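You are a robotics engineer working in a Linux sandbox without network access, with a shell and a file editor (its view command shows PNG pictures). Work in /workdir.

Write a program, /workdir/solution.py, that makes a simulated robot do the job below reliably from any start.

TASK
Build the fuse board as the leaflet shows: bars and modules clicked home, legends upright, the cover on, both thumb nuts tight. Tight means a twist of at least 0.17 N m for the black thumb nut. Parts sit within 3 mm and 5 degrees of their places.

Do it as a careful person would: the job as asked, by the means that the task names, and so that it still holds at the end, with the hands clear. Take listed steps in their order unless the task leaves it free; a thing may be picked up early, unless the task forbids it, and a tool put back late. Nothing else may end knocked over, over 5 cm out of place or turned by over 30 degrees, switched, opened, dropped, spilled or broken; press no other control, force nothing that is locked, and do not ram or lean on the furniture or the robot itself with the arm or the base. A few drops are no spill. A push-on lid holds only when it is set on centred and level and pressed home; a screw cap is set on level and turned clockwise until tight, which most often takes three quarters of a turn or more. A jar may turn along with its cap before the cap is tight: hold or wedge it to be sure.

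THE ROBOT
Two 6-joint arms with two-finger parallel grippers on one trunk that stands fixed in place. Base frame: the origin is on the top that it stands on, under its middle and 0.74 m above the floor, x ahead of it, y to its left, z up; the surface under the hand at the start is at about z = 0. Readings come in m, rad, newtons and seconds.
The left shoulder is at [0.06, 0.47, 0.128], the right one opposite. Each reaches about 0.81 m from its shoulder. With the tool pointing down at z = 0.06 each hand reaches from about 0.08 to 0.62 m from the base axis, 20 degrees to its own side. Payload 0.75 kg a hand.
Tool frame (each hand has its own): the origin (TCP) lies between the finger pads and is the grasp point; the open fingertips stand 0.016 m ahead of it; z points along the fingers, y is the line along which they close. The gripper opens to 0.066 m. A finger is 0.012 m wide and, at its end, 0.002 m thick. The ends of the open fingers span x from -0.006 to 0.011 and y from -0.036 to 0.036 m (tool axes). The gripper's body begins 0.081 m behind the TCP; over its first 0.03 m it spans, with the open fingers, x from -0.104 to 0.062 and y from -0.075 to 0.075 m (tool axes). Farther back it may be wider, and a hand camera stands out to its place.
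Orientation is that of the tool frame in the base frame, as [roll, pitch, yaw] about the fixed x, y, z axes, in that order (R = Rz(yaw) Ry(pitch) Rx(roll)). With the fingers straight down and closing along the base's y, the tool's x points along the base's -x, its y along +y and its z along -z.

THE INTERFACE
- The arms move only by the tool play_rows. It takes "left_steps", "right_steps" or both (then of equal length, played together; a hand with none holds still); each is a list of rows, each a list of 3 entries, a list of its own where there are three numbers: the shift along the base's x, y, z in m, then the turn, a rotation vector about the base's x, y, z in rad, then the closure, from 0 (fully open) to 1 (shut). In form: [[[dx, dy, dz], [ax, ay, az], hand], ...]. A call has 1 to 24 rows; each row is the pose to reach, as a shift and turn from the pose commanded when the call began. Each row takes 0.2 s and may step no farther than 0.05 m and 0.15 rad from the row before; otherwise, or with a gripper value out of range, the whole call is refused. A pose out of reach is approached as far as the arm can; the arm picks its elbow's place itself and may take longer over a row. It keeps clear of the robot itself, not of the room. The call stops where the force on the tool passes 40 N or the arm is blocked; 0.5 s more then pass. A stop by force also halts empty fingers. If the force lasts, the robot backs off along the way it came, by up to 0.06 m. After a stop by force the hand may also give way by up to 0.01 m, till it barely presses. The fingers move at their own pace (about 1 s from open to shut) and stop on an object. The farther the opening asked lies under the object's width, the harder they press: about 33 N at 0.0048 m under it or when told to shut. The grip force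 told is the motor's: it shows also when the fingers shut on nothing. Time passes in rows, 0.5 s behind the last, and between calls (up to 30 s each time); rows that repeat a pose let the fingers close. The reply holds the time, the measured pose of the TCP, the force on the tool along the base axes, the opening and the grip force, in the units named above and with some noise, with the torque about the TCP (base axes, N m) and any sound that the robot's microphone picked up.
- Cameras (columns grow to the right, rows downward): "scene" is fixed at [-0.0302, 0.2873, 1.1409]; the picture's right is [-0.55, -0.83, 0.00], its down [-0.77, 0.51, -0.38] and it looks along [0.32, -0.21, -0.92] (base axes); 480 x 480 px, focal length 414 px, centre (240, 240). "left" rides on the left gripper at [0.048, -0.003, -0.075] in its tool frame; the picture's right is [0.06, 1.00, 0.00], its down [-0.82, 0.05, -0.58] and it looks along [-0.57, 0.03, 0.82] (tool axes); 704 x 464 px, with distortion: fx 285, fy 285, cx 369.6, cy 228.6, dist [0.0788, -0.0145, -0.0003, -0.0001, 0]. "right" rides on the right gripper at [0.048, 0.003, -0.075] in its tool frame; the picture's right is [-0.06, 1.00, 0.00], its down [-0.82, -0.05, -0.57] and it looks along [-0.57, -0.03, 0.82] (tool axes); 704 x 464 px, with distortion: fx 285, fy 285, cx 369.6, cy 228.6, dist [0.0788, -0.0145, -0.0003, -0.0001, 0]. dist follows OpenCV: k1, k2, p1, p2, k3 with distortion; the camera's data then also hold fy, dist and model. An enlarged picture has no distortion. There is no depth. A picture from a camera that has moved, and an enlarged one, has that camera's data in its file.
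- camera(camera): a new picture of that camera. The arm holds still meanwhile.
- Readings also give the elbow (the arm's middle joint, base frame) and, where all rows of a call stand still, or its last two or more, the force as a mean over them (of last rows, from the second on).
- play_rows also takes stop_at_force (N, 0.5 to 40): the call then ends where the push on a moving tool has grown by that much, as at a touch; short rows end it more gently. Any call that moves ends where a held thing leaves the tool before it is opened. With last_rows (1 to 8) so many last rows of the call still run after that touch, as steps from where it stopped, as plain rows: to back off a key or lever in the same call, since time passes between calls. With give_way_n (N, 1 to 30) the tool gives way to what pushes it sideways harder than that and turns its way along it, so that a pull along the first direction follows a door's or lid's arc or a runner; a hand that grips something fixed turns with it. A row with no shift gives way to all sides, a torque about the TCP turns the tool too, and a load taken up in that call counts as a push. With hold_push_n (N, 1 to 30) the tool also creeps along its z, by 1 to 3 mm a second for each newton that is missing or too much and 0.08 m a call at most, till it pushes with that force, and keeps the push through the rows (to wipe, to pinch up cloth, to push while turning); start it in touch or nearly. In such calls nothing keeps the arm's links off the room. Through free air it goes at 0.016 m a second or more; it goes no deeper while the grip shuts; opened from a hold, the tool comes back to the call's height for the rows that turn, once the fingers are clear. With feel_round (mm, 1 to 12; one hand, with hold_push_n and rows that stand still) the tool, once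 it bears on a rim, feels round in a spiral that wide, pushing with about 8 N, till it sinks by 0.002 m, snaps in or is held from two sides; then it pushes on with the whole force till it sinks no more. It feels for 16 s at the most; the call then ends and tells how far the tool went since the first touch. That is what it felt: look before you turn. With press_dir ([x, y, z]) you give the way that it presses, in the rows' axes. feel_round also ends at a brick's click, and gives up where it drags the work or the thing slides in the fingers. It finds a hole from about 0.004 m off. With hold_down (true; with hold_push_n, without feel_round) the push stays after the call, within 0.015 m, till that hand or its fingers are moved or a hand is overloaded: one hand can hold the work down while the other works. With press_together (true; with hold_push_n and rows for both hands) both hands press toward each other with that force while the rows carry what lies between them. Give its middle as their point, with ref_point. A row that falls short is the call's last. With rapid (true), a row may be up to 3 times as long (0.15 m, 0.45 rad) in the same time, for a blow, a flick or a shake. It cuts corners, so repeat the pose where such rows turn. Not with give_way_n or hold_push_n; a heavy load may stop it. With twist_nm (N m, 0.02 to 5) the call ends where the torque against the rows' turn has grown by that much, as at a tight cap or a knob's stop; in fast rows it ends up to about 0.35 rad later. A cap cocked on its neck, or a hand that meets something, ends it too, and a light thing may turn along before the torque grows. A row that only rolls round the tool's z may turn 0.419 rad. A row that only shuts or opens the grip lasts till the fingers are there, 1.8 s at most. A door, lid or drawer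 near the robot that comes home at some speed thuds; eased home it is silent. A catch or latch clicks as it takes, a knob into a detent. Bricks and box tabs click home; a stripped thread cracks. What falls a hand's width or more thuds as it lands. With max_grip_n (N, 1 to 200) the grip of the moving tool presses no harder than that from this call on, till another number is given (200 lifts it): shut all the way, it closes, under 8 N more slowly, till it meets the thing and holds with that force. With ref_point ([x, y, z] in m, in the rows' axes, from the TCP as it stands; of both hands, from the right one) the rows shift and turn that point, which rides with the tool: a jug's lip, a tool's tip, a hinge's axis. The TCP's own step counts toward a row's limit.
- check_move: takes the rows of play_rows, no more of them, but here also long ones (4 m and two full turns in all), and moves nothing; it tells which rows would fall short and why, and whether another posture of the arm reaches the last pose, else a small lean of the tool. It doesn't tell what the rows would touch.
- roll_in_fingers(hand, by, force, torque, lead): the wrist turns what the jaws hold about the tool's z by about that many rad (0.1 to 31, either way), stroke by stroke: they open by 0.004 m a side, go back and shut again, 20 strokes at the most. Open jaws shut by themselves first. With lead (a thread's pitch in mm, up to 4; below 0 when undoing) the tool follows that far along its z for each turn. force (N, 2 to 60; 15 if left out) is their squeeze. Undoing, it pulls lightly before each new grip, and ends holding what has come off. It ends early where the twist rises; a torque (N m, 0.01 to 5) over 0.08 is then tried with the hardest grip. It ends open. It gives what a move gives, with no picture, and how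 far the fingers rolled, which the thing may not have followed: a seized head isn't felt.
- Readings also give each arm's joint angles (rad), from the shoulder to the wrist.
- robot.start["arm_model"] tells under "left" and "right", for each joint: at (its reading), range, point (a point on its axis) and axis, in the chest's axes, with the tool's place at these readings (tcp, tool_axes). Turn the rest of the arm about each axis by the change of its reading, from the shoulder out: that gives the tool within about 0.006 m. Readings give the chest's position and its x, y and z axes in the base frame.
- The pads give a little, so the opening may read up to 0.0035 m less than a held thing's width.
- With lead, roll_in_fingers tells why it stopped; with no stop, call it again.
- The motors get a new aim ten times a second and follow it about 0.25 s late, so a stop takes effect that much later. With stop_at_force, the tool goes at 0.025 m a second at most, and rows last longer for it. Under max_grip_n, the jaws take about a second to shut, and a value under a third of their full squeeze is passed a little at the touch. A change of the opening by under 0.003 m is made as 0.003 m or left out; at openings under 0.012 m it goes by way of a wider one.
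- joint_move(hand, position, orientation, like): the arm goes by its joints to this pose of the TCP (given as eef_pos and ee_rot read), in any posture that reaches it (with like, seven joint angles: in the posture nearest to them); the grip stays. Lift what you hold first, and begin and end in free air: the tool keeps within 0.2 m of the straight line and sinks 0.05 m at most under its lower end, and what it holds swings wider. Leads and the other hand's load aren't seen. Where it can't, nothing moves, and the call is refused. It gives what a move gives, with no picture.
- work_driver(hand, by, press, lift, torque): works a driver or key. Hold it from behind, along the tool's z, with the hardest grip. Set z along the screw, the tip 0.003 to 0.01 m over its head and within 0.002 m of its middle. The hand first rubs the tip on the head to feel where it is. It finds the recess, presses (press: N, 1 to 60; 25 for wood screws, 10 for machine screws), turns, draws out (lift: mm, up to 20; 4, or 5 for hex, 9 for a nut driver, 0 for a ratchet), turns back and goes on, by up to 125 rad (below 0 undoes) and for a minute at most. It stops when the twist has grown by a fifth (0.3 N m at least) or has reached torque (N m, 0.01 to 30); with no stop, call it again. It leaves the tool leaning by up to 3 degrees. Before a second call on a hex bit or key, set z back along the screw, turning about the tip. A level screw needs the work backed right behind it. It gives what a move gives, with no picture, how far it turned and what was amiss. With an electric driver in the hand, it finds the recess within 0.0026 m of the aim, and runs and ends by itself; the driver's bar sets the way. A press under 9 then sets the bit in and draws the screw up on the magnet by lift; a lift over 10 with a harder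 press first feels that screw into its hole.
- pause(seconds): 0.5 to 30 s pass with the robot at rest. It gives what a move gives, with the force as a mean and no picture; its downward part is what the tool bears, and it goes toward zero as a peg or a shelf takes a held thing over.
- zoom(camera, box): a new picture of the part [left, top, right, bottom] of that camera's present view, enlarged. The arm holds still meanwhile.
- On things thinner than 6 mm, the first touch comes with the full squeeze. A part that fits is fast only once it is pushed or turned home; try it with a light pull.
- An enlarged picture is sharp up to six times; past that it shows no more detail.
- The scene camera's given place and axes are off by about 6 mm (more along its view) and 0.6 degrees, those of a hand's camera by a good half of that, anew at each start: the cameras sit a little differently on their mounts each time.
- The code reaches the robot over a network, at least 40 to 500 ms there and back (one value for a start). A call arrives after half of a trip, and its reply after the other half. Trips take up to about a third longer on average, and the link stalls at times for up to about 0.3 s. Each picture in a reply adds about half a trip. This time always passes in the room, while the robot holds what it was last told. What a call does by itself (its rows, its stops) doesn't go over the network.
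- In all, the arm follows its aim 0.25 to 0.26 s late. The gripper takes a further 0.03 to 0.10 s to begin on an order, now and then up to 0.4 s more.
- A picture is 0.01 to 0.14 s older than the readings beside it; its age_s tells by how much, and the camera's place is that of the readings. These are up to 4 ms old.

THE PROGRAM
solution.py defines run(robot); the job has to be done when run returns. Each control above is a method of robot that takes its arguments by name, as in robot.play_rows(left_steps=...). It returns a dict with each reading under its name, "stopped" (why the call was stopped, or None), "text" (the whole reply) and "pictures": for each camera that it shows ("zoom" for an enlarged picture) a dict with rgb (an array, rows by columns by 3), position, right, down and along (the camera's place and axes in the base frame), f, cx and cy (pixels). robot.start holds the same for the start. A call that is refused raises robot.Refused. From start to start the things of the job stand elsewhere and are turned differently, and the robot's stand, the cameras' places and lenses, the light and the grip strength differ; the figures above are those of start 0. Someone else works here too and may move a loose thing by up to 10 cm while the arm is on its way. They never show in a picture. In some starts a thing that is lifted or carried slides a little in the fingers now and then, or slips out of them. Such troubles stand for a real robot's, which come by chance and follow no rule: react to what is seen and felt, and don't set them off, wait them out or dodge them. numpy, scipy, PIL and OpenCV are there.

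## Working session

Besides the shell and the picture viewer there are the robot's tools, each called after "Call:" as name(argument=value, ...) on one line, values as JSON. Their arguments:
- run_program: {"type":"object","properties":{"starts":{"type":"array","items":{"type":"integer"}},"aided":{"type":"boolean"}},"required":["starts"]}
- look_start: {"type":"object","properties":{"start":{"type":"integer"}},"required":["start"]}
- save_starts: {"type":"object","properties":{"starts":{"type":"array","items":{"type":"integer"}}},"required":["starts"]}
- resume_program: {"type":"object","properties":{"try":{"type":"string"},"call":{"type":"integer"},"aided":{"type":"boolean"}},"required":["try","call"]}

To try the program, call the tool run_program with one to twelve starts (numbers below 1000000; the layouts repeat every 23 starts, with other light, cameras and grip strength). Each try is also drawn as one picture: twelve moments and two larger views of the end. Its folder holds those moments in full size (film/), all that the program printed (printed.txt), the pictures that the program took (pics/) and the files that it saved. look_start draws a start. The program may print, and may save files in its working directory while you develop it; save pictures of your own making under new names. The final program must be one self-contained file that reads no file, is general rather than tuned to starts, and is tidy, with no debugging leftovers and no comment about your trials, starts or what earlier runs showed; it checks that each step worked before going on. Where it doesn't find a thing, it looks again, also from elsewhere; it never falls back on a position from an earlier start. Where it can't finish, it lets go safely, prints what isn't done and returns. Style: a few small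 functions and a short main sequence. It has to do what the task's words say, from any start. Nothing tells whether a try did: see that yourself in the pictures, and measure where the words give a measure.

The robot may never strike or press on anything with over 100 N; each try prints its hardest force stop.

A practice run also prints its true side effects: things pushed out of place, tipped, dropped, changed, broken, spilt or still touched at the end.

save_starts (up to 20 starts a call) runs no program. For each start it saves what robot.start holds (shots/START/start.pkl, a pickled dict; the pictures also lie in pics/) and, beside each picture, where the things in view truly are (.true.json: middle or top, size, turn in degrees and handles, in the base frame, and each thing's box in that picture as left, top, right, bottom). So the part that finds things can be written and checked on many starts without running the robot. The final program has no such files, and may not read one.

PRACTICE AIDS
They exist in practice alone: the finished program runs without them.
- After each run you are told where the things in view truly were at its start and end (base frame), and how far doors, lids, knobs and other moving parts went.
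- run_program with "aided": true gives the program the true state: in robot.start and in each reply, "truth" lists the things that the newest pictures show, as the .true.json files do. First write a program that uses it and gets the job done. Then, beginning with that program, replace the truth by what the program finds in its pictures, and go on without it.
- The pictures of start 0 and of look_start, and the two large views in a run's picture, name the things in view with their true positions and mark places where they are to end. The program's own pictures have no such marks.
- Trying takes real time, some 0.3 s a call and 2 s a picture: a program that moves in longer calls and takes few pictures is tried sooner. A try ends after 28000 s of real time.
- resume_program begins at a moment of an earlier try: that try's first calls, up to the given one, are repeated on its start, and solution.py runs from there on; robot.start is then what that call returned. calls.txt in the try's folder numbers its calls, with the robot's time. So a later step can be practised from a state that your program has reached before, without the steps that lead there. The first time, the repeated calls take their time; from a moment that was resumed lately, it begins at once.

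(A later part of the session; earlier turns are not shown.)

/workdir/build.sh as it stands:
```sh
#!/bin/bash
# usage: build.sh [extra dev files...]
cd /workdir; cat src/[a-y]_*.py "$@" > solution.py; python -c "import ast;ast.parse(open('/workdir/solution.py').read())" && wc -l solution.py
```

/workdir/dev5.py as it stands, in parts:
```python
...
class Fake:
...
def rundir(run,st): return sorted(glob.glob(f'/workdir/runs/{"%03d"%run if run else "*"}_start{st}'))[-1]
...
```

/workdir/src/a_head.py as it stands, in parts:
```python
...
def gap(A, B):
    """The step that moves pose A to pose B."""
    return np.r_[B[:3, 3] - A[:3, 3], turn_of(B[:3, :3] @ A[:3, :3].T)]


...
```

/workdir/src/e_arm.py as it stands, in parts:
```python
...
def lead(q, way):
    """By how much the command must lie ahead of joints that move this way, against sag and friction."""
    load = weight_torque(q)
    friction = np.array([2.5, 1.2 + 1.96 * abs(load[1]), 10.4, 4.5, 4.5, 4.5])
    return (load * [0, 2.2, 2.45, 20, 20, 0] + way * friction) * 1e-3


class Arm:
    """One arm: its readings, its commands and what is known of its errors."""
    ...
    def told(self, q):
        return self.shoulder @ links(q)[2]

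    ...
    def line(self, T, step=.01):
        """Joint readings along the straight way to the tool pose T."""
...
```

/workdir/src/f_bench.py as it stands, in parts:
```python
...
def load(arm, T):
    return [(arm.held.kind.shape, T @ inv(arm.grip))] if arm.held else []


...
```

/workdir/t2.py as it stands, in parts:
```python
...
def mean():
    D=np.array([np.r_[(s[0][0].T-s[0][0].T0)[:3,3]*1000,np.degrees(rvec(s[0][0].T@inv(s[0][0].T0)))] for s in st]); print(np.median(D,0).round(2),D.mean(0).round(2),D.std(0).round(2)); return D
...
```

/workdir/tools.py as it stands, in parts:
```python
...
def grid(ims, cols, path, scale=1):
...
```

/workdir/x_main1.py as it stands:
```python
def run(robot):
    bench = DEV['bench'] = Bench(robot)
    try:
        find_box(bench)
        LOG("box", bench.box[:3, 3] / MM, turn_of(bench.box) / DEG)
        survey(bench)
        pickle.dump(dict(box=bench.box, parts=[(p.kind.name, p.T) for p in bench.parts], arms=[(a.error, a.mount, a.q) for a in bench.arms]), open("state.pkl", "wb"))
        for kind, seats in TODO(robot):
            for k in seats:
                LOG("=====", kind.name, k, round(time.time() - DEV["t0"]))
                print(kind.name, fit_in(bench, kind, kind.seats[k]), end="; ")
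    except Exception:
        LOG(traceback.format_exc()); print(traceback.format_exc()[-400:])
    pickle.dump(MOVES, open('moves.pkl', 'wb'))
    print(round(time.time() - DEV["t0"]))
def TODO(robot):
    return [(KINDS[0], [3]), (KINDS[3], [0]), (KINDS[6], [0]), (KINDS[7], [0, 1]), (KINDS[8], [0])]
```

```bash
cd /workdir && cat > t36.py <<'E'
from dev5 import *
import matplotlib; matplotlib.use('Agg'); import matplotlib.pyplot as plt
fig,ax=plt.subplots(4,6,figsize=(18,10))
r=0
for st in (7,8):
    D=pickle.load(open(rundir(14,st)+'/fric.pkl','rb'))
    for side in ('right','left'):
        d=[x for x in D if x[1]==side]
        ra=[x for x in d if x[0]=='ramp']
        A=np.array([x[3] for x in ra]);Q=np.array([x[4] for x in ra]);S=np.array([lead(q,0) for q in Q])
        for j in range(6): ax[r,j].plot((A[:,j]-A[0,j])*1e3,(A-Q-S)[:,j]*1e3,'.-'); ax[r,j].grid()
        r+=1
        np.set_printoptions(precision=1)
        if st==7 and side=='right':
            for x in [x for x in d if x[0] in('step','pause')][:18]: print(x[0],round(x[2],1),(x[3]-x[4]-lead(x[4],0))*1e3)
        for nm in('d1','d2'):
            E=np.array([(x[3]-x[4]-lead(x[4],0))*1e3 for x in d if x[0]==nm]); print(st,side,nm,E.mean(0),E.std(0))
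plt.tight_layout();plt.savefig('v/a.png',dpi=80)
E
OMP_NUM_THREADS=1 python t36.py
```

```text
Traceback (most recent call last):
  File "/workdir/t36.py", line 2, in <module>
    import matplotlib; matplotlib.use('Agg'); import matplotlib.pyplot as plt
    ^^^^^^^^^^^^^^^^^
ModuleNotFoundError: No module named 'matplotlib'
```

View /workdir/v/a.png

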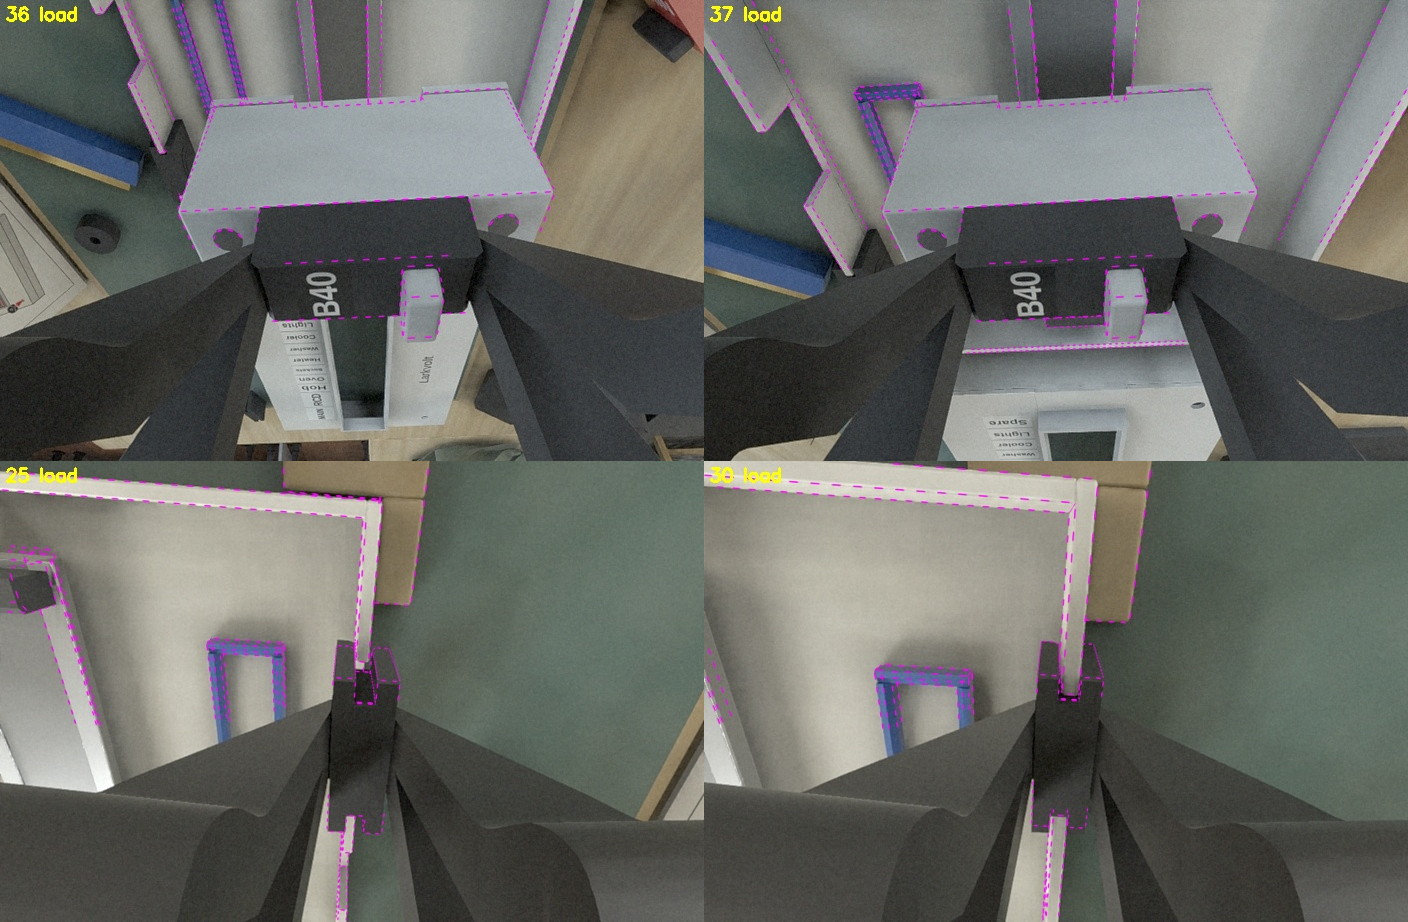

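```bash
cd /workdir && cat >> dev5.py <<'E'
def plot(x,y,w=260,h=200,yr=None,title=''):
    a=np.full((h,w,3),255,np.uint8); x=np.array(x,float); y=np.array(y,float).reshape(len(x),-1)
    y0,y1=yr or (y.min()-1e-6,y.max()+1e-6); fx=lambda x:(x-x.min())/(np.ptp(x)+1e-9)*(w-10)+5; fy=lambda y:h-5-(y-y0)/(y1-y0)*(h-10)
    for g in np.arange(np.ceil(y0/5)*5,y1,5): cv2.line(a,(0,int(fy(g))),(w,int(fy(g))),(120,120,120) if g==0 else (220,220,220),1)
    for k,c in zip(range(y.shape[1]),[(0,0,200),(200,0,0),(0,150,0),(200,120,0)]):
        P=np.c_[fx(x),fy(y[:,k])]; cv2.polylines(a,[np.int32(P*16)],False,c,1,cv2.LINE_AA,4)
    cv2.putText(a,title,(3,12),0,.4,(0,0,0),1); cv2.rectangle(a,(0,0),(w-1,h-1),(0,0,0)); return a
E
cat > t36.py <<'E'
from dev5 import *
out=[]
for st in (7,8):
    D=pickle.load(open(rundir(14,st)+'/fric.pkl','rb'))
    for side in ('right','left'):
        d=[x for x in D if x[1]==side]
        ra=[x for x in d if x[0]=='ramp']
        A=np.array([x[3] for x in ra]);Q=np.array([x[4] for x in ra]);S=np.array([lead(q,0) for q in Q])
        for j in range(6): out.append(plot((A[:,j]-A[0,j])*1e3,(A-Q-S)[:,j]*1e3,yr=(-25,25),title=f'{st} {side} {j}'))
        np.set_printoptions(precision=1)
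        if st==7 and side=='right':
            for x in [x for x in d if x[0] in('step','pause')][:18]: print(x[0],round(x[2],1),(x[3]-x[4]-lead(x[4],0))*1e3)
        for nm in('d1','d2'):
            E=np.array([(x[3]-x[4]-lead(x[4],0))*1e3 for x in d if x[0]==nm]); print(st,side,nm,E.mean(0),E.std(0))
grid(out,6,'/workdir/v/a.png',1)
E
OMP_NUM_THREADS=1 python t36.py
```

```text
step 108.8 [ 2.4 15.4  2.9  6.5  2.   0.6]
pause 110.0 [ 2.4 15.4  2.9  6.5  2.   0.6]
pause 111.3 [ 2.4 15.4  1.9  6.5  2.   0.6]
pause 113.0 [ 0.4 15.4  1.9  2.5  2.   0.6]
pause 115.8 [ 0.4 13.4  1.9  2.5  1.9  0.6]
pause 120.5 [ 0.4 11.4  1.9  2.5  1.9  0.6]
step 122.0 [  1.4  -9.6 -14.   -2.5   6.4  -0.4]
pause 123.2 [  1.4  -9.6 -12.    0.5   6.4  -0.4]
pause 124.4 [  1.4  -9.6 -10.    0.5   5.4  -0.4]
pause 126.2 [  1.4  -8.6 -10.    0.5   5.4  -0.4]
pause 128.9 [ 1.4 -8.6 -9.   0.5  5.4 -0.4]
pause 133.7 [-0.6 -6.6 -7.   2.6  5.5 -0.4]
step 135.1 [-2.6 18.3  1.9  6.5  1.   4.6]
pause 136.3 [-2.6 16.4  1.9  4.5  1.   0.6]
pause 137.6 [-2.6 16.4 -0.1  4.5  2.   0.6]
pause 139.3 [-2.6 16.4 -0.1  4.5  2.   0.6]
pause 142.1 [-2.6 15.4 -0.1  4.5  1.9  0.6]
pause 146.8 [-2.6 13.4 -2.1  2.5  1.9  0.6]
7 right d1 [-0.  -3.7  0.4  1.7  1.3 -0.3] [1.1 3.1 4.  1.6 2.5 1.4]
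7 right d2 [-0.6  1.3 -1.   2.1 -1.   1. ] [0.8 1.8 3.1 1.2 2.9 1.4]
7 left d1 [ 0.6 -2.8  3.2 -1.7 -2.7 -0.3] [1.1 1.7 2.2 1.2 1.4 2.8]
7 left d2 [-0.2 -2.4  2.9 -0.6 -2.2  0.9] [0.9 1.5 2.5 1.3 2.  1.8]
8 right d1 [-0.8 -3.   1.   2.8  0.6  0.8] [1.3 3.3 4.2 2.  3.1 2.3]
8 right d2 [-0.6 -0.6 -3.6  1.8  4.1  1.1] [1.4 3.6 3.2 1.3 3.1 2.2]
8 left d1 [ 0.1 -2.3  5.1 -1.8 -4.7  0. ] [1.6 2.3 2.4 1.2 2.5 2.5]
8 left d2 [-0.1 -2.6  3.7 -1.9 -2.4 -0.5] [1.4 2.9 2.  0.6 2.5 2. ]
```

View /workdir/v/a.png

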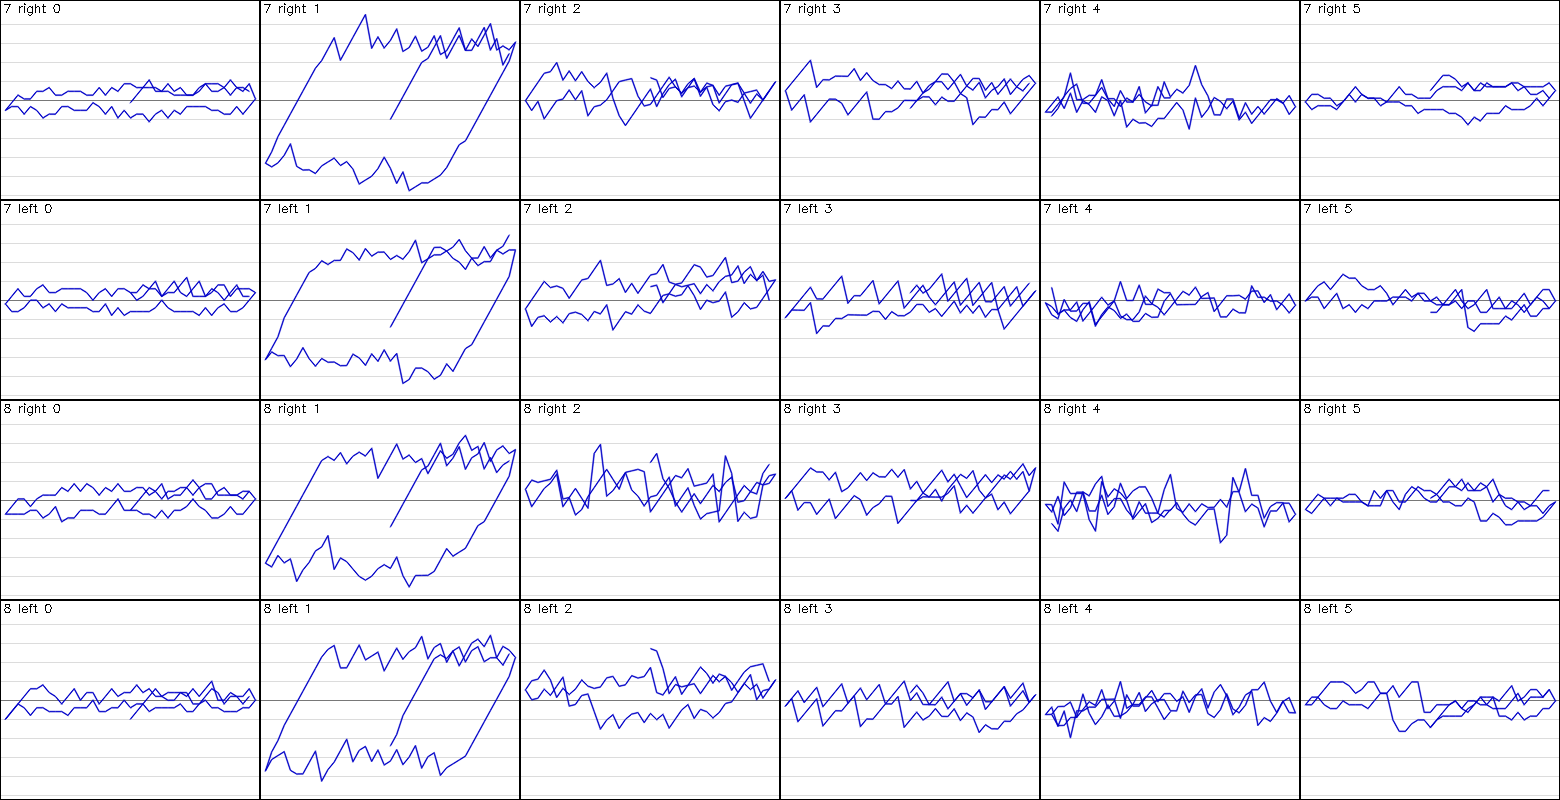

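```bash
cd /workdir && cat > t37.py <<'E'
from dev5 import *
np.set_printoptions(precision=1)
D=pickle.load(open(rundir(14,8)+'/fric.pkl','rb'))
a=Arm(Fake(),'left')
ra=[x for x in D if x[1]=='left' and x[0]=='ramp']
for p,x in list(zip(ra,ra[1:]))[60:99]:
    print('%.1f'%x[2],np.round((x[4]-p[4])*1e3).astype(int),(x[3]-x[4]-lead(x[4],0))*1e3,gap(a.told(x[4]),a.told(x[3]))*1e3)
print(ra[0][4])
E
OMP_NUM_THREADS=1 python t37.py
```

```text
354.5 [ 0 -2  0  0 -2  0] [ -2.9 -13.5   5.2   0.5  -3.2   0.9] [ -1.3  -0.3  14.2 -31.7 -19.4  -3.6]
355.3 [ 0  0  2  0 -5  2] [ -0.9 -10.5   5.6   2.5  -0.2   0.9] [ -0.5   0.7  12.7 -25.2 -17.8  -1.8]
356.1 [ 0 -1  0  5  1  0] [ 1.1 -6.6  8.  -0.5 -3.2  2.9] [  0.    0.5  10.3 -23.8 -13.7  -1.6]
356.9 [ 0  0  5  0 -5  0] [ 3.1 -3.6  5.4  1.5 -0.2  4.9] [  1.2   1.    9.7 -19.9 -13.8  -1.8]
357.8 [ 2  0  7  0 -7  2] [ 3.1 -0.6  0.8  3.5  4.8  4.9] [  1.7   1.1   9.7 -15.9 -13.7  -2. ]
358.6 [1 0 0 7 0 2] [ 4.1  2.4  3.2 -1.6  2.8  4.9] [  1.3   0.7   7.7 -15.6  -7.7  -0.8]
359.4 [ 4  0  4  0 -2  3] [2.1 5.4 1.6 0.4 2.8 3.9] [  1.1  -0.1   6.8 -13.3  -8.6  -1.8]
360.2 [3 0 1 0 2 4] [ 1.1  8.4  3.   2.4 -1.2  1.9] [  1.5  -0.7   5.1 -11.9 -10.   -0.8]
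361.1 [4 0 0 0 0 1] [-0.9 11.4  5.4  4.4 -3.2  2.9] [ 1.1 -1.   3.  -8.  -9.9 -3.9]
361.9 [ 0  1  4  7 -3  0] [ 1.1 13.4  3.8 -0.7 -2.3  4.9] [ 1.2 -1.3  2.6 -9.4 -5.1 -3.7]
362.7 [ 0  2  3  0 -6  2] [ 3.1 14.5  3.2  1.3  1.8  4.9] [ 1.9 -0.1  2.3 -4.6 -4.4 -1.9]
363.5 [5 9 2 0 2 5] [ 0.1  8.6  3.6  3.3 -2.4  1.9] [  1.4  -0.9   4.9 -11.7 -11.1  -1.9]
364.3 [0 3 0 5 0 2] [ 2.1  8.6  5.9  0.2 -4.5  1.9] [  1.5  -0.7   4.2 -12.9  -8.4   0.3]
365.1 [ 2  0  2  0 -3  0] [ 2.1 11.6  6.3  2.2 -3.5  3.9] [ 1.8 -0.4  2.7 -8.1 -7.8 -1.9]
366.0 [ 5  0  5  0 -7  5] [-0.9 14.6  3.7  4.2  1.6  0.9] [ 0.9 -0.7  2.1 -2.5 -6.4 -2.1]
366.8 [ 0  7  2  7 -2  0] [ 1.1 10.7  4.1 -0.9  1.5  2.9] [ 0.7 -0.5  3.8 -8.2 -4.3 -1.7]
367.6 [0 2 0 0 0 0] [ 3.1 11.7  6.5  1.1 -0.6  4.9] [ 1.7  0.3  2.6 -5.9 -5.2 -1.9]
368.4 [ 4  2  3  0 -5  2] [ 1.1 12.7  5.9  3.1  2.4  4.9] [ 1.1  0.3  2.3 -2.  -5.  -4.1]
369.2 [ 1  8  2  0  3 10] [ 2.1  7.8  6.3  5.1 -2.7 -3.1] [  2.2   0.2   4.5  -9.  -11.8   4.7]
370.1 [ 2  0  0  7 -2  2] [ 2.1 10.8  8.7 -0.  -2.7 -3.1] [ 1.1  0.   2.4 -7.2 -4.7  5.2]
370.9 [ 0  0  9  0 -5  0] [ 4.1 13.8  2.1  2.   0.2 -1.1] [ 2.8 -0.2  3.  -6.6 -6.7  5. ]
371.7 [ 4  6  3  5 -2  2] [ 2.1 10.8  1.4 -1.1  0.1 -1.1] [  1.5  -1.    4.5 -11.2  -6.2   3.3]
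372.5 [ 1  1  0  2 -1  2] [ 3.1 12.9  3.8 -1.1 -0.9 -1.1] [ 1.8 -0.5  2.9 -8.4 -4.4  4.3]
373.3 [4 2 0 0 0 1] [ 1.1 13.9  6.2  0.9 -2.9 -0.1] [ 1.3 -0.7  1.8 -6.1 -5.3  1.1]
374.1 [ 2  0  7  0 -7  4] [ 1.1 16.9  1.6  2.9  2.1 -2.1] [ 1.7 -0.6  1.8 -2.1 -5.   2.8]
375.0 [3 9 0 0 1 3] [ 0.1 11.   4.   4.9 -1.  -3.1] [  1.6  -0.6   3.8  -6.5 -10.4   2.5]
375.8 [ 2  0  2  7 -1  0] [ 0.1 14.   4.4 -0.2 -2.  -1.1] [ 0.9 -1.3  2.3 -7.3 -5.   1.2]
376.6 [ 0  2  5  0 -9  0] [ 2.1 15.   1.8  1.8  5.   0.9] [ 1.6  0.1  2.6 -1.6 -3.5  1. ]
377.4 [3 8 0 2 3 4] [ 1.1 10.1  4.2  1.8 -0.2 -1.1] [ 1.4 -0.5  4.1 -7.9 -7.9  1.9]
378.3 [0 0 0 3 0 0] [ 3.1 13.1  6.6  0.7 -2.2  0.9] [ 1.9  0.   2.1 -5.7 -5.1  2. ]
379.1 [ 4  2  4  0 -7  3] [ 1.1 14.1  5.   2.7  2.8 -0.1] [ 1.1  0.2  2.1 -0.9 -4.3  0.8]
379.9 [0 7 1 7 2 0] [ 3.1 10.1  6.3 -2.4 -1.3  1.9] [ 1.3 -0.1  3.4 -9.1 -3.9  1.5]
380.8 [ 0  0  6  0 -3  0] [ 5.1 13.1  2.7 -0.4 -0.3  3.9] [ 2.8 -0.   3.2 -7.7 -5.2  1.2]
381.6 [7 2 0 0 0 6] [ 0.1 14.1  5.1  1.6 -2.4 -0.1] [ 1.2 -0.9  2.  -5.4 -6.2 -0.2]
382.4 [2 7 0 0 0 1] [ 0.1 10.2  7.5  3.6 -4.5  0.9] [ 1.4 -0.5  3.1 -7.2 -9.8 -1.6]
383.2 [ 0  2  1  7 -2  0] [ 2.1 11.2  8.9 -1.4 -4.5  2.9] [ 1.1 -0.3  2.2 -8.  -4.3 -0.7]
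384.0 [3 3 2 0 0 2] [ 1.1 11.3  9.3  0.6 -6.5  2.9] [ 1.2 -0.6  2.1 -8.2 -6.9 -2.2]
384.9 [ 4  5  2  0 -2  4] [-0.9  9.3  9.6  2.6 -6.6  0.9] [ 0.8 -0.8  2.9 -8.4 -9.5 -2.6]
385.7 [ 0  0  7  5 -5  0] [ 1.1 12.3  5.  -0.5 -3.6  2.9] [ 1.4 -1.1  2.9 -8.9 -6.2 -1.9]
[-1.   0.3  1.4 -0.   1.4  0.6]
```

```bash
cd /workdir && ls -la --time-style=full-iso runs/014_start8 | head; ls shots; cat tools.py | head -30; nproc
```

```text
total 1448
drwxr-xr-x  4 agent agent    4096 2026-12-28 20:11:57.701395758 +0000 .
drwxr-xr-x 26 agent agent    4096 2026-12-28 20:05:59.437378630 +0000 ..
-rw-r--r--  1 agent agent    6996 1970-01-01 00:00:00.000000000 +0000 calls.txt
drwxr-xr-x  2 agent agent    4096 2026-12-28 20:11:57.677395756 +0000 film
-rw-r--r--  1 agent agent 1298989 1970-01-01 00:00:00.000000000 +0000 film.png
-rw-r--r--  1 agent agent   73309 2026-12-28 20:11:44.737395138 +0000 fric.pkl
-rw-r--r--  1 agent agent       0 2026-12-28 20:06:00.213378667 +0000 log.txt
drwxr-xr-x  2 agent agent    4096 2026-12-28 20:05:59.750562968 +0000 pics
-rw-r--r--  1 agent agent       0 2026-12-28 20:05:59.717378644 +0000 printed.txt
0
1
10
11
12
13
14
15
16
17
18
19
2
20
21
22
3
4
5
6
7
8
9
import pickle, json, numpy as np, cv2
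from PIL import Image
def start(n): return pickle.load(open(f'/workdir/shots/{n}/start.pkl','rb'))
def grid(ims, cols, path, scale=1):
    h=max(i.shape[0] for i in ims); w=max(i.shape[1] for i in ims)
    rows=(len(ims)+cols-1)//cols
    G=np.zeros((rows*h,cols*w,3),np.uint8)
    for k,i in enumerate(ims):
        if i.ndim==2: i=np.dstack([i]*3)
        G[k//cols*h:k//cols*h+i.shape[0],k%cols*w:k%cols*w+i.shape[1]]=i
    if scale!=1: G=cv2.resize(G,None,fx=scale,fy=scale,interpolation=cv2.INTER_AREA if scale<1 else cv2.INTER_CUBIC)
    Image.fromarray(G).save(path)
import glob
def im(p): return np.array(Image.open(p).convert('RGB'))
def rd(n): return sorted(glob.glob(f'/workdir/runs/{n:03d}_*'))[0]
def pics(n): return sorted(glob.glob(rd(n)+'/pics/*.png'))
from scipy.spatial.transform import Rotation as Rot
def load(n):
    """list of (name, pic dict with rgb, state) of the pictures a run took"""
    L=pickle.load(open(rd(n)+'/log.pkl','rb'))
    P=[p for p in pics(n) if not p.split('/')[-1].startswith('000')]
    out=[];i=0
    for l in L:
        for c,d in l['pics'].items():
            p=P[i]; i+=1; assert c in p,(c,p)
            d=dict(d); d['rgb']=im(p); d['id']=int(p.split('/')[-1][:3]); d['cam']=l['args'].get('camera'); d['kind']=c; d['state']=l['state']; d['n']=l['n']; out.append(d)
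    return out
def gam(a,g=.6): return np.clip(255*(a/255.)**g,0,255).astype(np.uint8)
def lab(a,t):
    a=np.ascontiguousarray(a); cv2.putText(a,str(t),(5,25),0,.8,(255,255,0),2); return a
2
```

View /workdir/runs/013_start8/film.png

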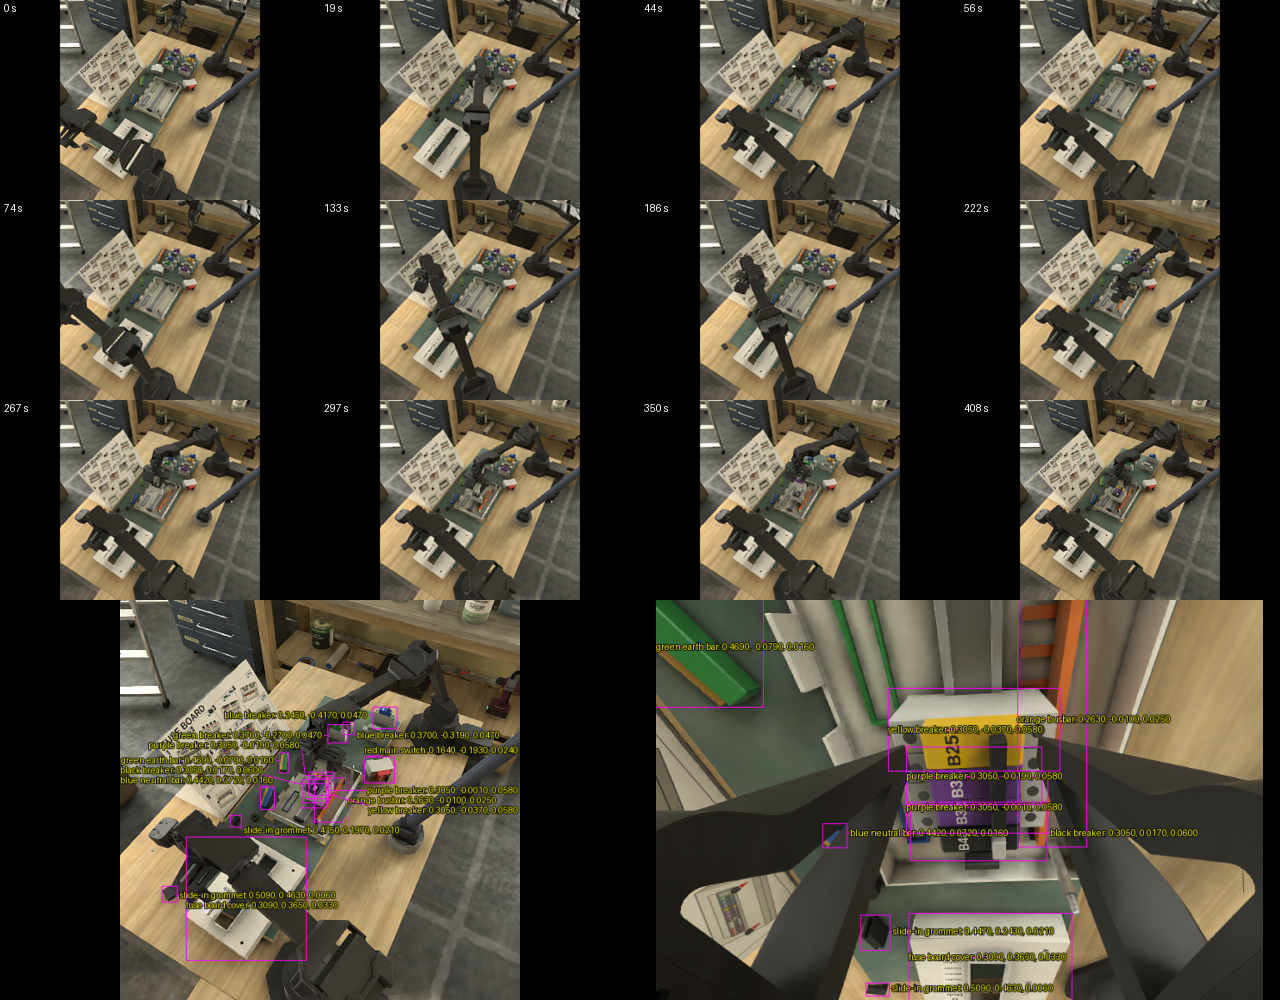

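```bash
cd /workdir && sed -i 's/^    return \[(KINDS\[0\], \[3\]).*/    return []/' x_main1.py && ./build.sh x_dev.py x_main1.py && (nohup bash -c 'for i in $(seq 1 12); do sleep 30; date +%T; top -b -n 1 | sed -n "3p;8,13p" | cut -c1-100; done' > /tmp/top.log 2>&1 &)
```

```text
1620 solution.py
```

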